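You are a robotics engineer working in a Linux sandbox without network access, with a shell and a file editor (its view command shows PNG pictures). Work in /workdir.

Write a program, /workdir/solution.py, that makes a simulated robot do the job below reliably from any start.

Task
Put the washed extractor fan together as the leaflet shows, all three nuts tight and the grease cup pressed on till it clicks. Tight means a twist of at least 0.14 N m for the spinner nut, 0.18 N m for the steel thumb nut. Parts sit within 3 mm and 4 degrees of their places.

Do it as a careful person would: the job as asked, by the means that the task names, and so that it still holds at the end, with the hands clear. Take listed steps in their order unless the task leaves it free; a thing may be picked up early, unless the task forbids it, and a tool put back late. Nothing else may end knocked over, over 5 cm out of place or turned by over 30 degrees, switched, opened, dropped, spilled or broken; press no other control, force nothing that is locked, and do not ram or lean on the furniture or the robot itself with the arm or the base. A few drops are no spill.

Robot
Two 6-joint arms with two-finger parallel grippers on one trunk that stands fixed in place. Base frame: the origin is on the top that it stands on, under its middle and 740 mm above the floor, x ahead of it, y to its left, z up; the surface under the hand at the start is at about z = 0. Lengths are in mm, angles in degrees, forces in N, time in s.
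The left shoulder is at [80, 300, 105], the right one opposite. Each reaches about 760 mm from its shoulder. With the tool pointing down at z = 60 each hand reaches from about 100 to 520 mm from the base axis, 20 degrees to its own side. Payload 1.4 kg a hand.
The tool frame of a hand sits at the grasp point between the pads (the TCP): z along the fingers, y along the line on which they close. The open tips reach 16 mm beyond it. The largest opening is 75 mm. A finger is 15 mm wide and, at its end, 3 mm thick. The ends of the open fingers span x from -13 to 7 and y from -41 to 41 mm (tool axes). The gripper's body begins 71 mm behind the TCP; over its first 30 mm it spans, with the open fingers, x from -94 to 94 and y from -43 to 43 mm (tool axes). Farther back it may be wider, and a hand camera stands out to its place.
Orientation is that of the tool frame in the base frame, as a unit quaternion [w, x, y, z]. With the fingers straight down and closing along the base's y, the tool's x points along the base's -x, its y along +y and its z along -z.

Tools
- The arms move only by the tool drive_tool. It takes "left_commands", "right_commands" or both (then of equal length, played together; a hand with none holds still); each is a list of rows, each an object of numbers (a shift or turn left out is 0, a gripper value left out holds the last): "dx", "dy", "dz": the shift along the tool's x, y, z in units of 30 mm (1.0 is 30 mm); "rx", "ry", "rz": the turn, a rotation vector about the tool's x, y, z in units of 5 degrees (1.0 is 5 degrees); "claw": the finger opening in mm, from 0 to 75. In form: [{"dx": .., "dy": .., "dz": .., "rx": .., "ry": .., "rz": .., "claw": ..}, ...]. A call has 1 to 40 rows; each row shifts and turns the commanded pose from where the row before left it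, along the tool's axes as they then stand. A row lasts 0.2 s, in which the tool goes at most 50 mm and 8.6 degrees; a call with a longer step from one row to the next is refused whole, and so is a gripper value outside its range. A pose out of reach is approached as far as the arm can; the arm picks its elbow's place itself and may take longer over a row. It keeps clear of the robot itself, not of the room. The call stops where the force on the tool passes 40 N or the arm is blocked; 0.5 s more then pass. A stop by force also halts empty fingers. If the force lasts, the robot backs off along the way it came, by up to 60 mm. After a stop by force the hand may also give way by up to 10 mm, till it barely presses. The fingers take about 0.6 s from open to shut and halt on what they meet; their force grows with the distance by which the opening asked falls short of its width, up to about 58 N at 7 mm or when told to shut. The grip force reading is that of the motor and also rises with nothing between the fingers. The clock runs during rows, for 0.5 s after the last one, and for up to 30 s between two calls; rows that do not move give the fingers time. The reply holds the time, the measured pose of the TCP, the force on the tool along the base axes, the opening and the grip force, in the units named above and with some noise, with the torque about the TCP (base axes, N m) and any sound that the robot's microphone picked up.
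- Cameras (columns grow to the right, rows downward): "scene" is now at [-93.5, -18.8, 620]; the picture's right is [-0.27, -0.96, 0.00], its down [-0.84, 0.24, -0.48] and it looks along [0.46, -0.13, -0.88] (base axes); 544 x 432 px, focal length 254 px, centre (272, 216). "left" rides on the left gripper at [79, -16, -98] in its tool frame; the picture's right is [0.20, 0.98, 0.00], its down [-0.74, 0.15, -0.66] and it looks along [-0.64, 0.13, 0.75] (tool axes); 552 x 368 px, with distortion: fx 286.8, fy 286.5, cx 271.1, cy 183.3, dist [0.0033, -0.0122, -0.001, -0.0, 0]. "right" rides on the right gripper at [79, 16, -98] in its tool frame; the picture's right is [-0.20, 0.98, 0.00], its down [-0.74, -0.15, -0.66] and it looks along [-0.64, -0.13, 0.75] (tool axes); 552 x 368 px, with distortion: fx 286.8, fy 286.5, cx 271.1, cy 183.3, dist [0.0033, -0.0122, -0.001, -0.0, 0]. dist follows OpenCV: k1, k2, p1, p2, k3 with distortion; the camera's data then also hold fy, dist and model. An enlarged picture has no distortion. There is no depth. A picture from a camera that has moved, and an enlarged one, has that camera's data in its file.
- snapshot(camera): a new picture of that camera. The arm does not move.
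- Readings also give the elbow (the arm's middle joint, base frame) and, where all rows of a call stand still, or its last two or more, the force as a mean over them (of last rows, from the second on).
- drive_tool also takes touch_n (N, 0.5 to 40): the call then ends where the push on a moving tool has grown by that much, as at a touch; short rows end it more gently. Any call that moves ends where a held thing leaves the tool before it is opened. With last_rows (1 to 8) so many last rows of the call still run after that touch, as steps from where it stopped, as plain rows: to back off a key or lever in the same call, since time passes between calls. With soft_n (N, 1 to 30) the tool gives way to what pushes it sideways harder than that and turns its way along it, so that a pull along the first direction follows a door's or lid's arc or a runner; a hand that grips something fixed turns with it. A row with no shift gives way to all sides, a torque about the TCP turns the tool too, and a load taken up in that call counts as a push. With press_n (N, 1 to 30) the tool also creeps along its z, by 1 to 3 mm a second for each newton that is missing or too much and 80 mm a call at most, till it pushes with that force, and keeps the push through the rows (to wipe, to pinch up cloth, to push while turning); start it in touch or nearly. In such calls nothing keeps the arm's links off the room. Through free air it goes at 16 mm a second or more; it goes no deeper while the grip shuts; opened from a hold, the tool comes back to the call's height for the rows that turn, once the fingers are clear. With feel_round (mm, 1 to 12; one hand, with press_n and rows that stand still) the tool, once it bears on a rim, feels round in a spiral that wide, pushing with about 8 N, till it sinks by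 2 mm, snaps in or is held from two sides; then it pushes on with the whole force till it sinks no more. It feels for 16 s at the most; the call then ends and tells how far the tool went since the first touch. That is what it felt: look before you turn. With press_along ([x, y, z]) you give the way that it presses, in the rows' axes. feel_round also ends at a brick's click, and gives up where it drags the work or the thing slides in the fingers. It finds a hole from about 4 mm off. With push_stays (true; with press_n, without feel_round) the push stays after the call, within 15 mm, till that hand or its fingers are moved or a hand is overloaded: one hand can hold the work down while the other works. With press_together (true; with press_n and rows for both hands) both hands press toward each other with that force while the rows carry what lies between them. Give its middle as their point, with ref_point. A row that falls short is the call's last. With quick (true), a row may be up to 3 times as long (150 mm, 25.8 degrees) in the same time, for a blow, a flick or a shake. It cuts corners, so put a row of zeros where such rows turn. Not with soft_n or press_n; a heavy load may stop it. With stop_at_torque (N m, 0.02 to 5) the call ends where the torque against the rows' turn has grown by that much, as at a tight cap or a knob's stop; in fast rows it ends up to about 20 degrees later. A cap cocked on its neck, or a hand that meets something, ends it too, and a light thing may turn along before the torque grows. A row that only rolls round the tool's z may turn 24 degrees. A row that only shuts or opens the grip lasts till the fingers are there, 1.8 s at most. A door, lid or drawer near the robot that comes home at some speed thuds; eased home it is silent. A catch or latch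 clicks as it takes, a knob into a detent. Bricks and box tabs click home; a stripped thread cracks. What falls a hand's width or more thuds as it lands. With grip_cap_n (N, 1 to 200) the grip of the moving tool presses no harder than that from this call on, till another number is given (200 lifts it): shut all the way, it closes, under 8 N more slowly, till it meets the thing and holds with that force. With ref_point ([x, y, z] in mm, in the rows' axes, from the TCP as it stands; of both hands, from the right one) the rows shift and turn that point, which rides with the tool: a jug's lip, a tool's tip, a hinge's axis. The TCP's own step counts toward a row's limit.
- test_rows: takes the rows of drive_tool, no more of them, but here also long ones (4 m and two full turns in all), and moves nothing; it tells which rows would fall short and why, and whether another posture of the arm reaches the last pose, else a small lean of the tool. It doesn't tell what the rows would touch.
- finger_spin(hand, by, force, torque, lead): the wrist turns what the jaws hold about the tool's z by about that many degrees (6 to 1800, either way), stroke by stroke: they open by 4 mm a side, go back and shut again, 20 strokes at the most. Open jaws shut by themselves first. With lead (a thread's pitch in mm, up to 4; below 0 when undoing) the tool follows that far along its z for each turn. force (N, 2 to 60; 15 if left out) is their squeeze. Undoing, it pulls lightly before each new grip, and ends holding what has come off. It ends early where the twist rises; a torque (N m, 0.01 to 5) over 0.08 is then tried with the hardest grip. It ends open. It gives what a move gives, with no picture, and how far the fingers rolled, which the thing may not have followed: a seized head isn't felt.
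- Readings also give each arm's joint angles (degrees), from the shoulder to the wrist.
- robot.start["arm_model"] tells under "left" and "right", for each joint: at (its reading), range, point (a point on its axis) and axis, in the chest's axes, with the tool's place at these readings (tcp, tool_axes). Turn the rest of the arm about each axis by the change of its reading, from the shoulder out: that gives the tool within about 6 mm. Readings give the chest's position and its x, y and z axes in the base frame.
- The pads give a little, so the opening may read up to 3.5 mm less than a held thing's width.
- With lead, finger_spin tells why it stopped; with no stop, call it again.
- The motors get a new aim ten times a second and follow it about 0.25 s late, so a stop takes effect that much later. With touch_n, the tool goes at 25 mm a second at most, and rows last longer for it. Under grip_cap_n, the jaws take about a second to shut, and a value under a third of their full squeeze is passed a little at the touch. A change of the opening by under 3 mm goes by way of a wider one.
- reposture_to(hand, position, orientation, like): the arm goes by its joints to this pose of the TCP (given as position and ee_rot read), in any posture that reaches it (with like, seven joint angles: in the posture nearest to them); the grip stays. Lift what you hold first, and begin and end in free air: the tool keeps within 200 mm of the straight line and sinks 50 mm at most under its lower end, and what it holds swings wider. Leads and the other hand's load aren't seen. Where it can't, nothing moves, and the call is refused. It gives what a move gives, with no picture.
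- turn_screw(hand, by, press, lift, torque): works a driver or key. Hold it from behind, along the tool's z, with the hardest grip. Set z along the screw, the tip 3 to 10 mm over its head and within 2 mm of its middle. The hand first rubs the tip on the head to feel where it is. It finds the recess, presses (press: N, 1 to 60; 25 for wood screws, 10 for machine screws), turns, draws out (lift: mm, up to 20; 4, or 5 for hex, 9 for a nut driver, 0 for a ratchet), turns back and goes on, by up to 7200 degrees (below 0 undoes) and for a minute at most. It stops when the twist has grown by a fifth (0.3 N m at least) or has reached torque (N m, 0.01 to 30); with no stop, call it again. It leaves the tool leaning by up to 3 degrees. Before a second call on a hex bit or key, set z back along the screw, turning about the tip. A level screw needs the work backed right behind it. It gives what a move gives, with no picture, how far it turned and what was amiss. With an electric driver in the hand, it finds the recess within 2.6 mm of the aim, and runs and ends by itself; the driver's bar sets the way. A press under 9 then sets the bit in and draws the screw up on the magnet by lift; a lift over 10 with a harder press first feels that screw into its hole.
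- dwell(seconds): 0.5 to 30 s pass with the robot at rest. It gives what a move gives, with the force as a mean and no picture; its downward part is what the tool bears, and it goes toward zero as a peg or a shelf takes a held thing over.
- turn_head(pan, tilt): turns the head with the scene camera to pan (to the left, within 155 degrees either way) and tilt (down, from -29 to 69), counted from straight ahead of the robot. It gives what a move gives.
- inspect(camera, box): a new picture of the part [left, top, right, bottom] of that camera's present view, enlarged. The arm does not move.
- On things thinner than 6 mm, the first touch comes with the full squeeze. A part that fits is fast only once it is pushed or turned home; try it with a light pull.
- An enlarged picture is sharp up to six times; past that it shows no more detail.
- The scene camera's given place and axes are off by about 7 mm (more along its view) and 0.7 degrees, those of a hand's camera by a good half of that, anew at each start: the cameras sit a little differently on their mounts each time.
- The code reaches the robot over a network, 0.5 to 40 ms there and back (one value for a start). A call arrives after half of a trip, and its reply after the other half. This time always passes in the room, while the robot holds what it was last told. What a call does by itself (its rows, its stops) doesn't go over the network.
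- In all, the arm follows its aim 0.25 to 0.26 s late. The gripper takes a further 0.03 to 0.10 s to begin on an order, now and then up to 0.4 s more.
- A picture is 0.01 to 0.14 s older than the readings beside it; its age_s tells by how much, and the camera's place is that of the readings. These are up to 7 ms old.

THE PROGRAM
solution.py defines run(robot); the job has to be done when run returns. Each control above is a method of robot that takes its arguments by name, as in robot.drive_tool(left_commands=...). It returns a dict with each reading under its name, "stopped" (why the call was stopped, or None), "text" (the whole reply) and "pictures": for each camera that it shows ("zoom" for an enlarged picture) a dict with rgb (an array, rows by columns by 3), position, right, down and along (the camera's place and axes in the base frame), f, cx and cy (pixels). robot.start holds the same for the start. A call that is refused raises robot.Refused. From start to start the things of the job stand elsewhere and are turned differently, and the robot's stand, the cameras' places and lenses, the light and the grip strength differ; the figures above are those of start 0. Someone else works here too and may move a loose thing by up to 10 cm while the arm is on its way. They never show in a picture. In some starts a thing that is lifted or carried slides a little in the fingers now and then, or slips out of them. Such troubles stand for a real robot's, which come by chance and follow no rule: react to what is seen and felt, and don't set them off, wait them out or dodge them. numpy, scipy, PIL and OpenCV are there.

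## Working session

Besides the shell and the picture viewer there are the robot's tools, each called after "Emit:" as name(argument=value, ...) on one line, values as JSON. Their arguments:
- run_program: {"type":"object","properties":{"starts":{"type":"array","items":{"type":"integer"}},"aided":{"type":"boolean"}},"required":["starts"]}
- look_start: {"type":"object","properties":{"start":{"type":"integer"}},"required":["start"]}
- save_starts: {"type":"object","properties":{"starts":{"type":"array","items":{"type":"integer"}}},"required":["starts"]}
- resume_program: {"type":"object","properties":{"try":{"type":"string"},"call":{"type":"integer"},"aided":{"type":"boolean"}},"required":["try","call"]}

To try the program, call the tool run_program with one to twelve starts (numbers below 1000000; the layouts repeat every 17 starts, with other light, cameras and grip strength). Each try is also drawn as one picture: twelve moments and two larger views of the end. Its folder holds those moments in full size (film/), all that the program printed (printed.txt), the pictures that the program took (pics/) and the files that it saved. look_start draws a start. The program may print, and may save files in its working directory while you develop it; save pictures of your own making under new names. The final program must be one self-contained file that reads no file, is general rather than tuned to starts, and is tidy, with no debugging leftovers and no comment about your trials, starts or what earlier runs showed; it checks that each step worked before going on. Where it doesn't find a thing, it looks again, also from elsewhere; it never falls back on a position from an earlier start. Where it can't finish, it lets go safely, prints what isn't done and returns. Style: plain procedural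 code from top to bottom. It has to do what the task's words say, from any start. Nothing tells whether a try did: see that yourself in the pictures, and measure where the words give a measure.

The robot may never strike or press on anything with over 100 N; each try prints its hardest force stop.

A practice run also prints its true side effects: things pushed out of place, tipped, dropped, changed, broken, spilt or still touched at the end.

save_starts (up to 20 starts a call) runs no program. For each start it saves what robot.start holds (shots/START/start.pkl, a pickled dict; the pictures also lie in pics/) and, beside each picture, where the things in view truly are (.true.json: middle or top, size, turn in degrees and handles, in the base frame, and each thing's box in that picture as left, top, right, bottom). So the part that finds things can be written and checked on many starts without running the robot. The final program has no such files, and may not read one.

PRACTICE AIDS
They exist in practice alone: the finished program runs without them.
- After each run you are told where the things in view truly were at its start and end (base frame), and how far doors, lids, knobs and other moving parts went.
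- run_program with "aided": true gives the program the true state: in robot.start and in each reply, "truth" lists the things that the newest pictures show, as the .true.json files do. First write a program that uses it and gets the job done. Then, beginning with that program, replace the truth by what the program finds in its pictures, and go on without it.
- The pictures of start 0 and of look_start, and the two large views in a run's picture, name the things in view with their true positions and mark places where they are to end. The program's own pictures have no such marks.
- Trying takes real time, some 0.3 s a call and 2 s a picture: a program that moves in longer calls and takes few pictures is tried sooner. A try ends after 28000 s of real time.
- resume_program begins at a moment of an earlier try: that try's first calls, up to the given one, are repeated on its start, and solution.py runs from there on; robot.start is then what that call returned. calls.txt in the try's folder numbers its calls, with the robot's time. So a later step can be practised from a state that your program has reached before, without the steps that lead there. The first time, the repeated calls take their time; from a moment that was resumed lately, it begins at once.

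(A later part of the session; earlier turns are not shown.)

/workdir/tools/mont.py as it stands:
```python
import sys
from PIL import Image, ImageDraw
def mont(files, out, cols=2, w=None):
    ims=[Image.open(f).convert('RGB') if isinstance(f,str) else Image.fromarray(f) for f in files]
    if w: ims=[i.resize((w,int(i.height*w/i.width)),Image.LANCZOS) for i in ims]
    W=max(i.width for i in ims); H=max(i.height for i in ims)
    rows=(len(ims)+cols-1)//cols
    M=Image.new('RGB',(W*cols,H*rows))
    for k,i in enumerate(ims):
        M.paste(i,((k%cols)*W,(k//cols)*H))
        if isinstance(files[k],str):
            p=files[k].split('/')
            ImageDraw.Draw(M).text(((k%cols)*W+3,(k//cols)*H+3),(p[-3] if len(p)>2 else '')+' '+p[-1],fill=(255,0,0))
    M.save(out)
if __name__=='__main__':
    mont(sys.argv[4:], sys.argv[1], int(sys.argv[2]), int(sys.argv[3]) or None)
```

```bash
    return eye + way * ((z - eye[2]) / np.minimum(way[..., 2:], -1e-3))


def sample(image, uv):
    return cv2.remap(image, uv[..., 0].astype(np.float32), uv[..., 1].astype(np.float32), cv2.INTER_LINEAR)


def camera_now(camera):
    return S['scene'] if camera == 'scene' else tool_now(camera) @ S['mount'][camera]


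def robot_blocks(hand, whole):
    """Convex pieces of a hand, and with whole of its arm too, in the room's frame."""
    T = tool_now(hand)
    blocks = [apply(T, block) for block in finger_blocks(S['read'][hand + '_grip_width'])]
    if whole:
        blocks.append(apply(T, list(itertools.product((-94, 10), (-55, 55), (-71, -170)))))
        blocks.append(apply(T, list(itertools.product((10, 100), (-40, 40), (-75, -135)))))
        joints = [arm_base(hand) + [0, 0, 35]] + [L[:3, 3] for L in links(hand, S['q'][hand])[:4]]
        ball = np.vstack([ring(42, 0, 8), ring(30, 30, 6), ring(30, -30, 6)])
        blocks += [np.vstack([a + ball, b + ball]) for a, b in zip(joints, joints[1:])]
    return blocks


def mask_robot(picture, camera):
    mask = np.zeros(picture['rgb'].shape[:2], np.uint8)
    for hand in (SIDE if camera == 'scene' else [camera]):
        for block in robot_blocks(hand, camera == 'scene'):
            points = apply(inv(picture['pose']), block)
            if points[:, 2].max() > 20:
                corners = cv2.convexHull(np.clip(pixels(picture, points), -2e4, 2e4).astype(np.int32))
                cv2.fillConvexPoly(mask, corners, 1)
    rim = 2 * int(2 + picture['f'] * (0.002 if camera == 'scene' else 0.004)) + 1
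    return cv2.dilate(mask, np.ones((rim, rim), np.uint8)) > 0


def add_gradients(picture):
    image = cv2.GaussianBlur(np.sqrt(picture['rgb'].astype(np.float32) + 8), (0, 0), 0.9) * 20
    picture['gx'] = cv2.Scharr(image, cv2.CV_32F, 1, 0) / 32
    picture['gy'] = cv2.Scharr(image, cv2.CV_32F, 0, 1) / 32
    picture['grain'] = max(0.25, float(np.median(abs(picture['gx'][::3, ::3]))))
    return picture


def photo(camera, points, spare=0.0):
    """An enlarged picture round these points of the room, with so many mm to spare."""
    full = S['start']['pictures'][camera]
    size = np.array(full['rgb'].shape[1::-1], float)
    eye = camera_now(camera)
    seen = apply(inv(eye), np.atleast_2d(points))
    uv = pixels(full, seen)
    extra = spare * full['f'] / max(seen[:, 2].mean(), 50)
    low, high = np.clip(uv.min(0) - extra, 0, size), np.clip(uv.max(0) + extra, 0, size)
    box = size * np.clip(((high - low) / size).max(), 1 / 6, 1)
    corner = np.clip((low + high - box) / 2, 0, size - box)
    reply = act('inspect', camera=camera, box=[int(v) for v in (*corner, *(corner + box))])
    picture = add_gradients(dict(reply['pictures']['zoom'], pose=eye, camera=camera))
    picture['mask'] = mask_robot(picture, camera)
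    return picture


def outline(shape, eye, spacing):
    """Points on a shape's edges as seen from eye, their directions, and which edge each is on."""
    points, ways = [], []
    for x, y, radius, z in shape.get('circles', ()):
        circle = ring(1, 0, int(np.clip(2 * np.pi * radius / spacing, 8, 120)))
        points.append(circle * radius + [x, y, z])
        ways.append(circle[:, [1, 0, 2]] * [-1, 1, 0])
    lines = list(shape.get('lines', ()))
    for x, y, radius, foot, top in shape.get('walls', ()):
        far = np.hypot(eye[0] - x, eye[1] - y)
        for side in (1, -1) if far > radius + 1 else ():
            a = np.arctan2(eye[1] - y, eye[0] - x) + side * np.arccos(radius / far)
            lines.append([(x + radius * np.cos(a), y + radius * np.sin(a), z) for z in (foot, top)])
    for a, b in np.array(lines, float):
        count = int(np.clip(norm(b - a) / spacing, 2, 60))
        points.append(a + (b - a) * (np.arange(count)[:, None] + 0.5) / count)
        ways.append(np.tile(unit(b - a), (count, 1)))
    return np.vstack(points), np.vstack(ways), np.repeat(np.arange(len(points)), [len(p) for p in points])


def hidden(solids, eye, points, grow):
    """Which points lie behind one of these upright tubes or cylinders."""
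    if not solids:
        return np.zeros(len(points), bool)
    x, y, inner, outer, foot, top = np.array(solids, float).T[:, :, None]
    vx, vy, vz = (eye - points).T
    vz = np.where(abs(vz) < 1e-6, 1e-6, vz)
    ta, tb = (foot - grow - points[:, 2]) / vz, (top + grow - points[:, 2]) / vz
    t0, t1 = np.clip(np.minimum(ta, tb), 0, 1), np.clip(np.maximum(ta, tb), 0, 1)
    px, py = points[:, 0] - x, points[:, 1] - y
    closest = np.clip(-(px * vx + py * vy) / (vx ** 2 + vy ** 2 + 1e-9), t0, t1)
    near, first, last = (np.hypot(px + t * vx, py + t * vy) for t in (closest, t0, t1))
    return ((t1 > t0) & (near < outer + grow) & (np.maximum(first, last) > inner - grow)).any(0)


def visible(picture, shape, M, others=()):
    """The edge points of a shape at pose M in the camera that are in sight, with image places and normals."""
    eye = inv(M)[:3, 3]
    points, ways, edge = outline(shape, eye, 5 * norm(eye) / picture['f'])
    seen = apply(M, points)
    uv = pixels(picture, seen)
    along = unit(pixels(picture, apply(M, points + 0.1 * ways)) - uv)
    keep = ~hidden(shape.get('solids'), eye, points, -0.15)
    whole = max(keep.sum(), 1)
    keep &= (seen[:, 2] > 20) & (uv > 4).all(1) & (uv < np.array(picture['mask'].shape[::-1]) - 5).all(1)
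    keep[keep] = ~picture['mask'][uv[keep, 1].astype(int), uv[keep, 0].astype(int)]
    for other, N in others:
        keep &= ~hidden(other.get('solids', []) + other.get('veils', []), inv(N)[:3, 3], apply(inv(N), seen), 0.8)
    return points[keep], uv[keep], along[keep, ::-1] * [1, -1], edge[keep], keep.sum() / whole


def edges_near(picture, uv, normals, reach):
    """Offsets along the normals, and strengths, of the picture's edges that run the same way."""
    offsets = np.arange(-reach - 1, reach + 2.0)
    along = normals[:, ::-1] * [-1, 1]
    gx = gy = 0
    for side in (-2, 0, 2):
        places = uv[:, None] + offsets[None, :, None] * normals[:, None] + side * along[:, None]
        gx, gy = gx + sample(picture['gx'], places) / 3, gy + sample(picture['gy'], places) / 3
    across, lengthwise = (np.sqrt(((gx * d[:, None, :1] + gy * d[:, None, 1:]) ** 2).mean(2)) for d in (normals, along))
    a, b, c = across[:, :-2], across[:, 1:-1], across[:, 2:]
    peak = (b > a) & (b >= c) & (b > 0.4 + 1.5 * picture['grain']) & (lengthwise[:, 1:-1] < 0.5 * b)
    strength = np.where(peak, b * b / (b * b + (1.5 + 3 * picture['grain']) ** 2), 0)
    return offsets[1:-1] + np.where(peak, 0.5 * (a - c) / np.minimum(a - 2 * b + c, -1e-6), 0), strength


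def align(layers, sigma, reach, x=None, rounds=7):
    """Fits unknowns x, of prior spread sigma, so that the layers' outlines lie on the pictures' edges.

    A layer is (picture, shape, function from x to the shape's pose in the camera); edges are sought
    from reach mm away. Gives x and for each layer (share of points on an edge, share in sight)."""
    sigma = np.asarray(sigma, float)
    x = np.zeros(len(sigma)) if x is None else np.array(x, float)
    for turn in range(rounds):
        poses = [place(x) for _, _, place in layers]
        terms, marks = [], [(0.0, 0.0)] * len(layers)
        for i, (picture, shape, place) in enumerate(layers):
            if 'circles' not in shape and 'lines' not in shape:
                continue
            others = [(o[1], N) for j, (o, N) in enumerate(zip(layers, poses)) if j != i and o[0] is picture]
            points, uv, normals, edge, share = visible(picture, shape, poses[i], others)
            if len(points) < 8:
                continue
            per_mm = picture['f'] / np.median(apply(poses[i], points)[:, 2])
            finest = max(0.8, 0.2 * per_mm)
            width = finest * max(1, reach * per_mm / finest) ** max(0, 1 - turn / max(rounds - 2, 1))
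            J = np.stack([((pixels(picture, apply(place(x + 0.01 * e), points)) - uv) * normals).sum(1) * 100
                          for e in np.eye(len(x))], 1)
            variance = 3 * width ** 2 + np.bincount(edge)[edge] * (0.1 * per_mm) ** 2
            terms.append((i, share, J, width, variance, *edges_near(picture, uv, normals, int(2.5 * width + 2))))
        change = np.zeros(len(x))
        for _ in range(3):
            A, b = np.diag(1 / sigma ** 2), -x / sigma ** 2
            for i, share, J, width, variance, offsets, strength in terms:
                pull = strength * np.exp(-0.5 * ((offsets - (J @ change)[:, None]) / width) ** 2)
                total = pull.sum(1)
                weight = 1 / (total + 0.2) / variance
                A += J.T @ (J * (weight * total)[:, None])
                b += J.T @ (weight * (pull * offsets).sum(1))
                marks[i] = (float((total > 0.15).mean()), float(share))
            change = np.linalg.solve(A, b)
        x += change
    return x, marks


def edge_field(picture, blur):
    """Edge directions as doubled angles, so that an outline can be slid over them."""
    if ('field', blur) not in picture:
        gx, gy = picture['gx'], picture['gy']
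        xx, yy, xy = (gx * gx).mean(2), (gy * gy).mean(2), (gx * gy).mean(2)
        scale = ~picture['mask'] / (xx + yy + np.float32((1.5 + 4 * picture['grain']) ** 2))
        picture['field', blur] = [cv2.GaussianBlur(part * scale, (0, 0), blur) for part in (xx - yy, 2 * xy)]
    return picture['field', blur]


def slide(picture, shape, M, reach, others=()):
    """How well a shape's outline matches the picture at every shift of up to reach pixels."""
    _, uv, normals, _, _ = visible(picture, shape, M, others)
    size = 2 * reach + 1
    score = np.zeros((size, size), np.float32)
    A, B = edge_field(picture, 1.5)
    for (u, v), (a, b) in zip(np.rint(uv).astype(int) - reach, normals.astype(np.float32)):
        window = np.s_[max(v, 0):v + size, max(u, 0):u + size]
        part = A[window] * (a * a - b * b) + B[window] * (2 * a * b)
        score[max(-v, 0):max(-v, 0) + part.shape[0], max(-u, 0):max(-u, 0) + part.shape[1]] += part
    return score / (len(uv) + 10)


def best_shift(score):
    v, u = np.unravel_index(score.argmax(), score.shape)
    return np.array([u, v]) - len(score) // 2


def slid(picture, shape, M, reach, others=()):
    """The pose M, in the camera, moved across the view by up to reach mm to where the outline fits best."""
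    centre = apply(M, [0, 0, shape.get('height', 0) / 2])
    per_mm = picture['f'] / max(centre[2], 60)
    moved = best_shift(slide(picture, shape, M, int(min(reach * per_mm, 150)) + 1, others))
    return shift(*moved / per_mm) @ M


EOF
cat > 40_motion.py <<'EOF'
# ---------------------------------------------------------------- moving the arms

DEAD_BAND = np.array([0.22, 0.54, 0.55, 0.33, 0.42, 0.35])  # by this much friction keeps a joint short of its aim
SWIVEL_PLAY = 0.14
PARKED = np.array([0.0, -55.0, 85.0, 60.0, 0.0, 0.0])
READY = np.array([0.0, -25.0, 85.0, 72.0, 0.0, 0.0])


def take_readings(reply):
    S['read'] = reply
    for hand, side in SIDE.items():
        j = reply[hand + '_joint angles']
        q = np.array([-side * j[0], j[1], j[3], j[4], side * (j[5] - 90), side * j[6]])
        tcp = forward(hand, q)[:3, 3]
        J = np.stack([(forward(hand, q + 0.1 * e)[:3, 3] - tcp) * 10 for e in np.eye(6)], 1)
        q = q + J.T @ np.linalg.solve(J @ J.T + 12 * np.eye(3), reply[hand + '_position'] - tcp)
        turned = q[0] - S['q'].get(hand, q)[0]
        S['play'][hand] = float(np.clip(S['play'].get(hand, 0) - turned, -SWIVEL_PLAY, SWIVEL_PLAY))
        S['q'][hand] = q


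def act(name, **arguments):
    reply = getattr(S['robot'], name)(**arguments)
    if 'left_position' in reply:
        take_readings(reply)
    dbg_call(name, arguments, reply)  #DBG
    return reply


def opening(hand):
    return S['read'][hand + '_grip_width']


def jump(hand, q):
    """Goes by the joints to q, which also makes the commanded pose known."""
    T, side = forward(hand, q), SIDE[hand]
    like = [-side * q[0], q[1], 0, q[2], q[3], 90 + side * q[4], side * q[5]]
    S['aim'][hand] = None
    reply = act('reposture_to', hand=hand, position=T[:3, 3].tolist(), like=[float(v) for v in like],
                orientation=np.roll(Rotation.from_matrix(T[:3, :3]).as_quat(), 1).tolist())
    S['aim'][hand] = np.array(q if not reply['stopped'] else S['q'][hand], float)


def aim_of(hand):
    """The joints as commanded; after a call that was cut short they are set anew."""
    if S['aim'][hand] is None:
        try:
            jump(hand, S['q'][hand] + S['sag'][hand])
        except S['robot'].Refused:
            S['aim'][hand] = S['q'][hand] + S['sag'][hand]
    return S['aim'][hand]


def row_between(A, B):
    D = inv(A) @ B
    return dict(zip(('dx', 'dy', 'dz', 'rx', 'ry', 'rz'), np.r_[D[:3, 3] / 30, turn_of(D) / 5].tolist()))


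def drive(hand, aims, pace=30.0, claw=None, rest=0, **options):
    """Commands these joints one after another, at pace mm a row. False where it was cut short."""
    way = [aim_of(hand)]
    for q in aims:
        start = way[-1]
        probes = [forward(hand, start + (q - start) * t) for t in np.linspace(0, 1, 5)]
        need = max(max(norm(B[:3, 3] - A[:3, 3]) / pace, norm(turn_of(inv(A) @ B)) / 7.5) for A, B in zip(probes, probes[1:]))
        count = int(4 * need) + 1
        way += [start + (q - start) * (k + 1) / count for k in range(count)]
    poses = [forward(hand, q) for q in way]
    rows = [row_between(A, B) for A, B in zip(poses, poses[1:])] + [{} for _ in range(rest)]
    if claw is not None:
        rows[0]['claw'] = float(np.clip(claw, 0, 75))
    for first in range(0, len(rows), 40):
        reply = act('drive_tool', **{hand + '_commands': rows[first:first + 40]}, **options)
        if reply['stopped'] or 'out of reach' in reply['text']:
            S['aim'][hand] = None
            return False
    S['aim'][hand] = way[-1]
    return True


def follow(hand, way, pace=30.0, **options):
    """Takes the joints along a way, each aimed a little ahead against its friction."""
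    aims, last, lead = [], S['q'][hand], aim_of(hand) - S['q'][hand] - S['sag'][hand]
    lead = np.clip(lead, -DEAD_BAND, DEAD_BAND)
    for q in way:
        lead = np.clip(lead + 4 * (q - last), -0.85 * DEAD_BAND, 0.85 * DEAD_BAND)
        aims.append(q + lead + S['sag'][hand])
        last = q
    return drive(hand, aims, pace, **options)


def straight(hand, A, B):
    count = int(max(norm(B[:3, 3] - A[:3, 3]) / 8, norm(turn_of(inv(A) @ B)) / 5)) + 1
    return [joints_for(hand, blend(A, B, (k + 1) / count)) for k in range(count)]


def glide(hand, T, pace=10.0, **options):
    return follow(hand, straight(hand, tool_now(hand), T), pace, **options)


def settle(hand, T, point=FINGER_TIP, within=0.6, tries=7):
    """Corrects the aim till this point of the tool is where pose T has it."""
    goal = joints_for(hand, T)
    for _ in range(tries):
        now = tool_now(hand)
        miss = (apply(T, point) - apply(now, point)) * [1, 1, 0.6]
        if np.max(norm(miss)) < within and norm(turn_of(inv(now) @ T)) < 0.5 + within:
            return True
        lack = goal - joints_now(hand)
        lead = aim_of(hand) - S['q'][hand] - S['sag'][hand]
        way = np.sign(lack) * (abs(lack) > 0.05)
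        lead = np.where(way * lead < 0.55 * DEAD_BAND * abs(way), 0.55 * DEAD_BAND * way, lead)
        if not drive(hand, [S['q'][hand] + S['sag'][hand] + lead + 0.9 * lack]):
            break
    return False


def set_claw(hand, width, force=200):
    return drive(hand, [], claw=width, rest=2, grip_cap_n=force)


def park(hand):
    if not S['parked'][hand]:
        travel(hand, READY)
        jump(hand, PARKED)
        S['parked'][hand] = True


def wake(hand):
    park(OTHER[hand])
    if S['parked'][hand]:
        jump(hand, READY)
        S['parked'][hand] = False


# ---------------------------------------------------------------- keeping clear of things

def grid(xs, ys, zs):
    return np.array(list(itertools.product(xs, ys, zs)), float)


HAND_BODY = np.vstack([grid(np.linspace(-94, 94, 11), np.linspace(-43, 43, 5), (-71,)),
                       grid((-94, -45, 0, 50, 104), (-48, 0, 48), (-100, -135)), grid((-85, 0), (-40, 40), (-180, -230))])


def finger_points(width):
    slices = np.array(FINGER_SLICES, float)[::-1]
    points = []
    for z in (16, 8, -2, -11, -25, -40, -58):
        x0, x1, thick = (np.interp(z, slices[:, 3], slices[:, i]) for i in range(3))
        points += [(x, side * (width / 2 + y), z) for x in np.linspace(x0, x1, 2 + int((x1 - x0) / 14))
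                   for y in (0, thick) for side in (1, -1)]
    return np.array(points)


def tube_gap(points, inner, outer, foot, top, x=0.0, y=0.0):
    radius = np.hypot(points[:, 0] - x, points[:, 1] - y)
    side, over = np.maximum(radius - outer, inner - radius), np.maximum(points[:, 2] - top, foot - points[:, 2])
    return np.hypot(np.maximum(side, 0), np.maximum(over, 0)) + np.minimum(np.maximum(side, over), 0)


def box_gap(points, low, high):
    out = np.maximum(np.array(low) - points, points - np.array(high))
    return norm(np.maximum(out, 0)) + np.minimum(out.max(1), 0)


def gap(points, skip=(), ground=True):
    """The least distance from these points to the things, the robot's feet and the table."""
    gaps = [tube_gap(points, -9, 24, 0, 700), tube_gap(points, -9, 50, 0, 25)]
    gaps += [tube_gap(points - arm_base(hand), -9, 55, 0, 145) for hand in SIDE]
    if ground:
        gaps += [points[:, 2], box_gap(apply(inv(S['board']), points), (-160, -450, -50), (160, 450, BOARD_TOP))]
    for name, T in S['at'].items():
        if name in skip:
            continue
        local = apply(inv(T), points)
        if name == 'leaflet':
            gaps.append(box_gap(local, (-210, -10, -400), (210, 300, 0)))
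            continue
        if name == 'plate':
            gaps.append(box_gap(local, (-115, -100, 0), (115, 100, 12)))
        if norm(local[:, :2]).min() < shape_of(name)['radius'] + 60:
            gaps += [tube_gap(local, a, b, foot, top, x, y) for x, y, a, b, foot, top in cover(name)['veils']]
    return float(min(g.min() for g in gaps))


def carried_points(hand, width=None):
    points = [HAND_BODY, finger_points(opening(hand) if width is None else width)]
    if S['held'].get(hand):
        points.append(apply(S['grip'][hand], hull(S['held'][hand])))
    return np.vstack(points)


def raised(hand, T, rise):
    """The pose T lifted, and leaning outward as far as the wrist needs for it."""
    outward = rz(heading(T[:3, 3] - arm_base(hand)))
    for lean in range(0, 61, 3):
        lifted = pose(outward @ ry(-lean) @ outward.T @ T[:3, :3], T[:3, 3] + rise * UP)
        if leeway(joints_for(hand, lifted)) > 1.5:
            return lifted
    return None


def route(hand, goal):
    """The lowest way of the joints to goal on which the hand and its load keep clear of everything."""
    start, points = S['q'][hand], carried_points(hand)
    room = lambda q: gap(apply(true_tool(hand, q), points))
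    ladders = []
    for q in (start, goal):
        ladder = [q]
        for rise in range(20, 281, 20):
            T = raised(hand, true_tool(hand, q), rise)
            if T is None or T[2, 3] > 380 or room(joints_for(hand, T)) < min(room(q) - 3, 8):
                break
            ladder.append(joints_for(hand, T))
        ladders.append(ladder)
    best = (-1e9, None)
    for i, j in sorted(itertools.product(*(range(0, len(ladder)) for ladder in ladders)), key=sum):
        a, b = ladders[0][i], ladders[1][j]
        if (i > 2 and i % 2) or (j > 2 and j % 2):
            continue
        count = int(max(abs(b - a)[:4].max() / 2, abs(b - a).max() / 5)) + 3
        least = 1e9
        for t in sorted(np.linspace(0, 1, count), key=lambda t: (t * 7.3) % 1):
            least = min(least, room(a + (b - a) * t))
            if least <= best[0]:
                break
        if least > best[0]:
            best = (least, ladders[0][1:i + 1] + ladders[1][j::-1])
        if least > 16 or (count < 9 and least > min(room(start), room(goal)) - 2):
            return best[1]
    if best[0] < 6:
        raise RuntimeError('no clear way for the %s arm' % hand)
    return best[1]


def travel(hand, goal, claw=None):
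    """Takes the arm through free air to the joints goal."""
    if S['parked'][hand]:
        wake(hand)
    return follow(hand, route(hand, goal), 25.0 if S['held'].get(hand) else 40.0, claw=claw)


EOF
cat > 50_calib.py <<'EOF'
# ---------------------------------------------------------------- calibration

ERROR_SPREAD = np.array([1, 0.7, 0.7, 3, 2, 2, 12, 4, 6, 0.8, 0.8, 0.01, 0.6, 0.6, 5, 0.25, 0.25, 0.25])


def in_view(hand, T, point):
    x, y, z = apply(inv(T @ S['mount'][hand]), point)
    return z > 50 and abs(x / z) < 0.45 and -0.45 < y / z < 0.05


def calibration_postures(hand, count):
    """Postures, as unlike each other as may be, from which the hand's camera sees the plate."""
    target = apply(S['at']['plate'], [0, 0, 40])
    chance, points, found = np.random.default_rng(0), carried_points(hand, 75), []
    for _ in range(6000):
        swivel = heading(target - arm_base(hand)) + chance.uniform(-50, 50)
        place = arm_base(hand) + rz(swivel) @ [chance.uniform(170, 430), 0, chance.uniform(150, 240)]
        T = pose(rz(swivel) @ ry(-chance.uniform(0, 28)) @ rx(chance.uniform(-15, 15)) @ rz(chance.uniform(-100, 100)) @ DOWN, place)
        over_board = abs(apply(inv(S['board']), place)[1]) < 450 and place[0] > 130
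        if over_board and in_view(hand, T, target) and leeway(inverse(hand, T)) > 3 and gap(apply(T, points)) > 40:
            found.append(inverse(hand, T))
            if len(found) == 80:
                break
    if len(found) < 4:
        raise RuntimeError('the %s hand finds no view of the plate' % hand)
    unlike = lambda a, b: norm((a - b) / [15, 12, 15, 10, 10, 45])
    chosen = [found[0]]
    while len(chosen) < min(count, len(found)):
        chosen.append(max(found, key=lambda q: min(unlike(q, c) for c in chosen)))
    return sorted(chosen, key=lambda q: q[5])


def fit_mount(hand, pictures):
    """Finds how the camera sits on the hand from the fingers' outline."""
    M = inv(CAMERA_MOUNT[hand])
    guesses = []
    for depth in range(-12, 13, 3):
        score = sum(slide(p, finger_shape(hand, p['opening']), shift(z=depth) @ M, 55) for p in pictures)
        guesses.append((score.max(), [*(best_shift(score) * (118 + depth) / pictures[0]['f']), depth, 0, 0, 0]))
    layers = [(p, finger_shape(hand, p['opening']), lambda x: step(x) @ M) for p in pictures]
    x, marks = align(layers, [5, 5, 5, 0.35, 0.35, 0.35], 1.2, max(guesses)[1], rounds=9)
    dbg('mount', hand, x, marks); dbg_draw('mount', layers, x)  #DBG
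    if np.mean([on_edge for on_edge, _ in marks]) < 0.5:
        raise RuntimeError('the %s fingers are not seen' % hand)
    S['mount'][hand] = inv(step(x) @ M)


def fit_arm(hand, sights):
    """Finds the arm's errors from sights: (joints, true pose of the tool, the point that was looked at)."""
    def misses(errors):
        rows = []
        for q, T, point in sights:
            E = true_tool(hand, q, errors) @ inv(T)
            rows += [(apply(E, point) - point) / 0.6, turn_of(E) / 0.14]
        return np.concatenate(rows + [errors / ERROR_SPREAD])

    errors = S['errors'][hand].copy()
    for turn in range(5):
        miss = misses(errors)
        J = np.stack([(misses(errors + 0.01 * e) - miss) * 100 for e in np.eye(len(errors))], 1)
        off = norm(miss[:-len(errors)].reshape(-1, 6)) / np.sqrt(6)
        weight = np.r_[np.repeat(1 / np.sqrt(1 + (off / 2) ** 2 * (turn > 0)), 6), np.ones(len(errors))]
        errors -= np.linalg.lstsq(J * weight[:, None], miss * weight, rcond=None)[0]
    dbg('arm', hand, errors, off)  #DBG
    S['errors'][hand] = errors
    return off


def calibrate(hand):
    """Looks at the plate from many postures to learn where the hand truly is."""
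    if hand in S['calibrated']:
        return
    wake(hand)
    plate, views, finger_views = S['at']['plate'], [], []
    for k, q in enumerate(calibration_postures(hand, 10)):
        if not travel(hand, q, claw=(75, 24, 75, 48)[k % 4]):
            continue
        act('dwell', seconds=0.5)
        views.append((joints_now(hand), photo(hand, apply(plate, hull('plate')), 25)))
        if k < 6:
            picture = photo(hand, apply(tool_now(hand), grid((6,), (-50, 50), (20, -30))), 6)
            finger_views.append(dict(picture, opening=opening(hand), mask=np.zeros_like(picture['mask'])))
    if len(finger_views) < 2:
        raise RuntimeError('the %s arm does not get to its postures' % hand)
    fit_mount(hand, finger_views)
    sights, centre = [], np.array([0, 0, 60.0])
    for q, picture in views:
        M = inv(picture['pose']) @ plate
        M = pose(swing(apply(M, centre), apply(slid(picture, SHAPES['plate'], M, 45), centre))) @ M
        layers = [(picture, SHAPES['plate'], lambda x: M @ step(x))]
        x, marks = align(layers, [20, 20, 20, 5, 5, 5], 5, rounds=10)
        dbg('  sight', q, x, marks)  #DBG
        if marks[0][0] > 0.55:
            sights.append((q, plate @ inv(M @ step(x)) @ inv(S['mount'][hand]), apply(plate, [0, 0, 40])))
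    if len(sights) < 4 or np.median(fit_arm(hand, sights)) > 2.5:
        S['errors'][hand] = np.zeros(18)
        raise RuntimeError('the %s arm could not be calibrated' % hand)
    S['calibrated'].add(hand)


EOF
cat > dbg.py <<'EOF'
import pickle, time, os
np.set_printoptions(precision=2, suppress=True, linewidth=220)
_D = dict(n=0, k=0, truth={}, t0=time.time(), log=None, quiet=False)
def _fmt(a):
    if isinstance(a, (float, np.floating)): return '%.2f' % a
    if isinstance(a, (list, tuple)): return '(' + ' '.join(_fmt(b) for b in a) + ')'
    if isinstance(a, np.ndarray) and a.shape == (4, 4): return 'P%s z%s h%.1f' % (a[:3, 3], a[:3, 2].round(3).tolist(), heading(a[:3, 0]))
    return str(a)
def dbg(*a):
    if _D['quiet']: return
    if _D['log'] is None: _D['log'] = open('log.txt', 'w')
    print('[%d %.0fs]' % (_D['n'], S.get('read', {}).get('time_s', 0)), *[_fmt(x) for x in a], file=_D['log'], flush=True)
def dbg_call(name, arguments, reply):
    _D['n'] += 1
    if reply.get('truth'): _D['last_truth'] = reply['truth']
    known = ('time_s', 'left_', 'right_', 'chest', 'head pan', 'left joints', 'right joints')
    extra = [l for l in reply['text'].split('\n') if not l.startswith(known)]
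    if name not in ('inspect', 'snapshot') and (extra or reply['stopped']) and not (name == 'test_rows' and 'short' not in reply['text']):
        dbg('   !', name, reply['stopped'], extra)
def dbg_truth(word):
    return [(t['centre'], t['yaw'], t['tilt']) for t in _D.get('last_truth', []) if {'thumb': 'steel'}.get(kind(word), word) in t['name']]
def dbg_image(layers, x):
    ims = []
    poses = [l[2](x) for l in layers]
    for p in {id(l[0]): l[0] for l in layers}.values():
        im = p['rgb'].copy(); im[p['mask']] = im[p['mask']] * 0.7 + np.array([60, 0, 0])
        for i, (pic, shape, place) in enumerate(layers):
            if pic is not p or ('circles' not in shape and 'lines' not in shape): continue
            others = [(o[1], N) for j, (o, N) in enumerate(zip(layers, poses)) if j != i and o[0] is p]
            for u, v in np.rint(visible(p, shape, poses[i], others)[1]).astype(int):
                im[v, u] = (0, 255, 0) if shape is not SHAPES['plate'] else (255, 0, 255)
        ims.append(im)
    H = max(i.shape[0] for i in ims)
    return np.hstack([np.pad(i, ((0, H - i.shape[0]), (0, 0), (0, 0))) for i in ims[:3]])
def dbg_draw(tag, layers, x):
    if _D['quiet']: return
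    os.makedirs('dbg', exist_ok=True); _D['k'] += 1
    cv2.imwrite('dbg/%04d_%d_%s.jpg' % (_D['n'], _D['k'], tag.replace(' ', '')), dbg_image(layers, x)[..., ::-1], [cv2.IMWRITE_JPEG_QUALITY, 93, cv2.IMWRITE_JPEG_SAMPLING_FACTOR, cv2.IMWRITE_JPEG_SAMPLING_FACTOR_444])
def dbg_save(tag):
    os.makedirs('state', exist_ok=True)
    dbg('SAVE', tag, 'real %.0f' % (time.time() - _D['t0']))
    pickle.dump(({k: v for k, v in S.items() if k not in ('robot',)}, _D['n']), open('state/%d.pkl' % _D['n'], 'wb'))
def dbg_load(robot, path):
    s, n = pickle.load(open(path, 'rb')); S.update(s); S['robot'] = robot; _D['n'] = n
    take_readings(robot.start)


EOF
cat > build.sh <<'EOF'
#!/bin/bash
# build.sh [final | extra files...]
cd /workdir/src
if [ "$1" = final ]; then cat [0-9]*.py | grep -v '#DBG' > ../solution.py
else cat [0-9]*.py dbg.py > ../dev/lib.py; cat [0-9]*.py dbg.py "$@" > ../solution.py; fi
python3 -m py_compile ../solution.py && wc -l ../solution.py; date
EOF
chmod +x build.sh
cat > x_survey.py <<'EOF'
def begin(robot):
    S.update(robot=robot, start=robot.start, q={}, play={}, aim={h: None for h in SIDE}, sag={h: np.zeros(6) for h in SIDE},
             errors={h: np.zeros(18) for h in SIDE}, mount=dict(CAMERA_MOUNT), parked={h: False for h in SIDE}, at={}, held={}, grip={}, calibrated=set())
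    take_readings(robot.start)
    for h in SIDE:
        follow(h, [joints_for(h, raised(h, tool_now(h), r)) for r in (20, 50, 90, 130)])
        jump(h, READY); jump(h, PARKED); S['parked'][h] = True
        dbg(h, S['q'][h])
def run(robot):
    begin(robot)
    act('turn_head', pan=0, tilt=60)
    out = dict(truth=robot.start['truth'], read=S['read'], q=S['q'])
    r = act('snapshot', camera='scene'); out['full'] = r['pictures']['scene']; out['truth2'] = r['truth']
    out['tiles'] = [act('inspect', camera='scene', box=[l, t, l + 144, t + 114])['pictures']['zoom'] for t in (50, 155, 260) for l in (0, 133, 267, 400)]
    pickle.dump(out, open('survey.pkl', 'wb'))
EOF
./build.sh x_survey.py
```

```text
915 ../solution.py
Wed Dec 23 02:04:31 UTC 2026
```

Emit:
run_program(starts=[9,14], aided=true)

```text
start 9: the program crashed; ended at 4 s after 4 calls; force stops 0; side effects: none; picture: runs/008_start9/film.png
truly, at the start (base frame, mm): fan motor plate middle [386.0, 228.0, 68.0], turned -174.0 degrees; shaft spacer middle [129.0, 71.0, 5.0], turned 117.0 degrees; fan wheel middle [171.0, 452.0, 23.0], turned 171.0 degrees; fan cowl middle [502.0, 593.0, 51.0], turned -127.0 degrees; wire guard middle [418.0, -131.0, 18.0], turned -16.0 degrees; spinner nut middle [144.0, 186.0, 10.0], turned -15.0 degrees; steel thumb nut middle [223.0, -46.0, 16.0], turned -32.0 degrees; steel thumb nut middle [217.0, -121.0, 16.0], turned -46.0 degrees; grease cup middle [467.0, 425.0, 24.0], turned 13.0 degrees; blue prep board middle [338.0, 212.0, 4.0], turned -90.0 degrees; fan leaflet middle [630.0, 236.0, 133.0], turned -89.0 degrees; orange t-shirt middle [284.0, -642.0, 10.0], its own corners (two of the hem, then the upper outer ends) [[492.0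, -809.0, 2.0], [489.0, -501.0, 14.0], [261.0, -527.0, 12.0], [259.0, -774.0, 4.0]], the middle of its top edge [83.0, -627.0, 13.0], 63% lying open
truly, at the end (base frame, mm): fan motor plate middle [386.0, 228.0, 68.0], turned -174.0 degrees; shaft spacer middle [129.0, 71.0, 5.0], turned 117.0 degrees; fan wheel middle [171.0, 452.0, 23.0], turned 171.0 degrees; fan cowl middle [502.0, 593.0, 51.0], turned -127.0 degrees; wire guard middle [418.0, -131.0, 18.0], turned -16.0 degrees; spinner nut middle [144.0, 186.0, 10.0], turned -15.0 degrees; steel thumb nut middle [223.0, -46.0, 16.0], turned -32.0 degrees; steel thumb nut middle [217.0, -121.0, 16.0], turned -46.0 degrees; grease cup middle [467.0, 425.0, 24.0], turned 13.0 degrees; blue prep board middle [338.0, 212.0, 4.0], turned -90.0 degrees; orange t-shirt middle [284.0, -642.0, 10.0], its own corners (two of the hem, then the upper outer ends) [[492.0, -809.0, 2.0], [489.0, -501.0, 14.0], [261.0, -527.0, 12.0], [259.0, -774.0, 4.0]], the middle of its top edge [83.0, -627.0, 13.0], 63% lying open; fan leaflet middle [630.0, 236.0, 133.0], turned -89.0 degrees
Traceback (most recent call last):
  File "solution.py", line 910, in run
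    begin(robot)
    ~~~~~^^^^^^^
  File "solution.py", line 907, in begin
    jump(h, READY); jump(h, PARKED); S['parked'][h] = True
                    ~~~~^^^^^^^^^^^
  File "solution.py", line 549, in jump
    reply = act('reposture_to', hand=hand, position=T[:3, 3].tolist(), like=[float(v) for v in like],
  File "solution.py", line 533, in act
    reply = getattr(S['robot'], name)(**arguments)
Refused: it found no way there; nothing moved

start 14: the program crashed; ended at 4 s after 4 calls; force stops 0; side effects: none; picture: runs/008_start14/film.png
truly, at the start (base frame, mm): fan motor plate middle [300.0, -198.0, 68.0], turned 159.0 degrees; shaft spacer middle [120.0, -532.0, 5.0], turned -36.0 degrees; fan wheel middle [188.0, 68.0, 24.0], turned 63.0 degrees; fan cowl middle [488.0, 188.0, 52.0], turned -110.0 degrees; wire guard middle [400.0, -593.0, 18.0], turned -97.0 degrees; spinner nut middle [261.0, -518.0, 18.0], turned 4.0 degrees; steel thumb nut middle [494.0, -426.0, 16.0], turned 57.0 degrees; steel thumb nut middle [142.0, -451.0, 8.0], turned 17.0 degrees; grease cup middle [481.0, 38.0, 24.0], turned 92.0 degrees; blue prep board middle [338.0, -188.0, 4.0], turned -90.0 degrees
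truly, at the end (base frame, mm): fan motor plate middle [300.0, -198.0, 68.0], turned 159.0 degrees; shaft spacer middle [120.0, -532.0, 5.0], turned -36.0 degrees; fan wheel middle [188.0, 68.0, 24.0], turned 63.0 degrees; fan cowl middle [488.0, 188.0, 52.0], turned -110.0 degrees; wire guard middle [400.0, -593.0, 18.0], turned -97.0 degrees; spinner nut middle [261.0, -518.0, 18.0], turned 4.0 degrees; steel thumb nut middle [494.0, -426.0, 16.0], turned 57.0 degrees; steel thumb nut middle [142.0, -451.0, 8.0], turned 17.0 degrees; grease cup middle [481.0, 38.0, 24.0], turned 92.0 degrees; blue prep board middle [338.0, -188.0, 4.0], turned -90.0 degrees
Traceback (most recent call last):
  File "solution.py", line 910, in run
    begin(robot)
    ~~~~~^^^^^^^
  File "solution.py", line 907, in begin
    jump(h, READY); jump(h, PARKED); S['parked'][h] = True
                    ~~~~^^^^^^^^^^^
  File "solution.py", line 549, in jump
    reply = act('reposture_to', hand=hand, position=T[:3, 3].tolist(), like=[float(v) for v in like],
  File "solution.py", line 533, in act
    reply = getattr(S['robot'], name)(**arguments)
Refused: it found no way there; nothing moved
```

```bash
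cd /workdir/runs; cat 008*/log.txt; python3 - <<'EOF'
import pickle,sys,cv2,numpy as np
sys.path.insert(0,'/workdir/tools')
from mont import mont
ims=[]
for s in (9,14):
    o=pickle.load(open(f'008_start{s}/survey.pkl','rb')); F=o['full']; k=2.6
    M=np.zeros((int(330*k),int(544*k),3),np.uint8)
    for p in o['tiles']:
        a=F['f']*k/p['f']; A=np.array([[a,0,F['cx']*k-a*p['cx']],[0,a,(F['cy']-48)*k-a*p['cy']]])
        cv2.warpAffine(p['rgb'],A,M.shape[1::-1],M,borderMode=cv2.BORDER_TRANSPARENT)
    ims.append(M); print(F['position'],F['f'],p['f'])
mont(ims,'/tmp/a.png',1)
EOF
```

```text
cat: '008*/log.txt': No such file or directory
Traceback (most recent call last):
  File "<stdin>", line 6, in <module>
FileNotFoundError: [Errno 2] No such file or directory: '008_start9/survey.pkl'
```

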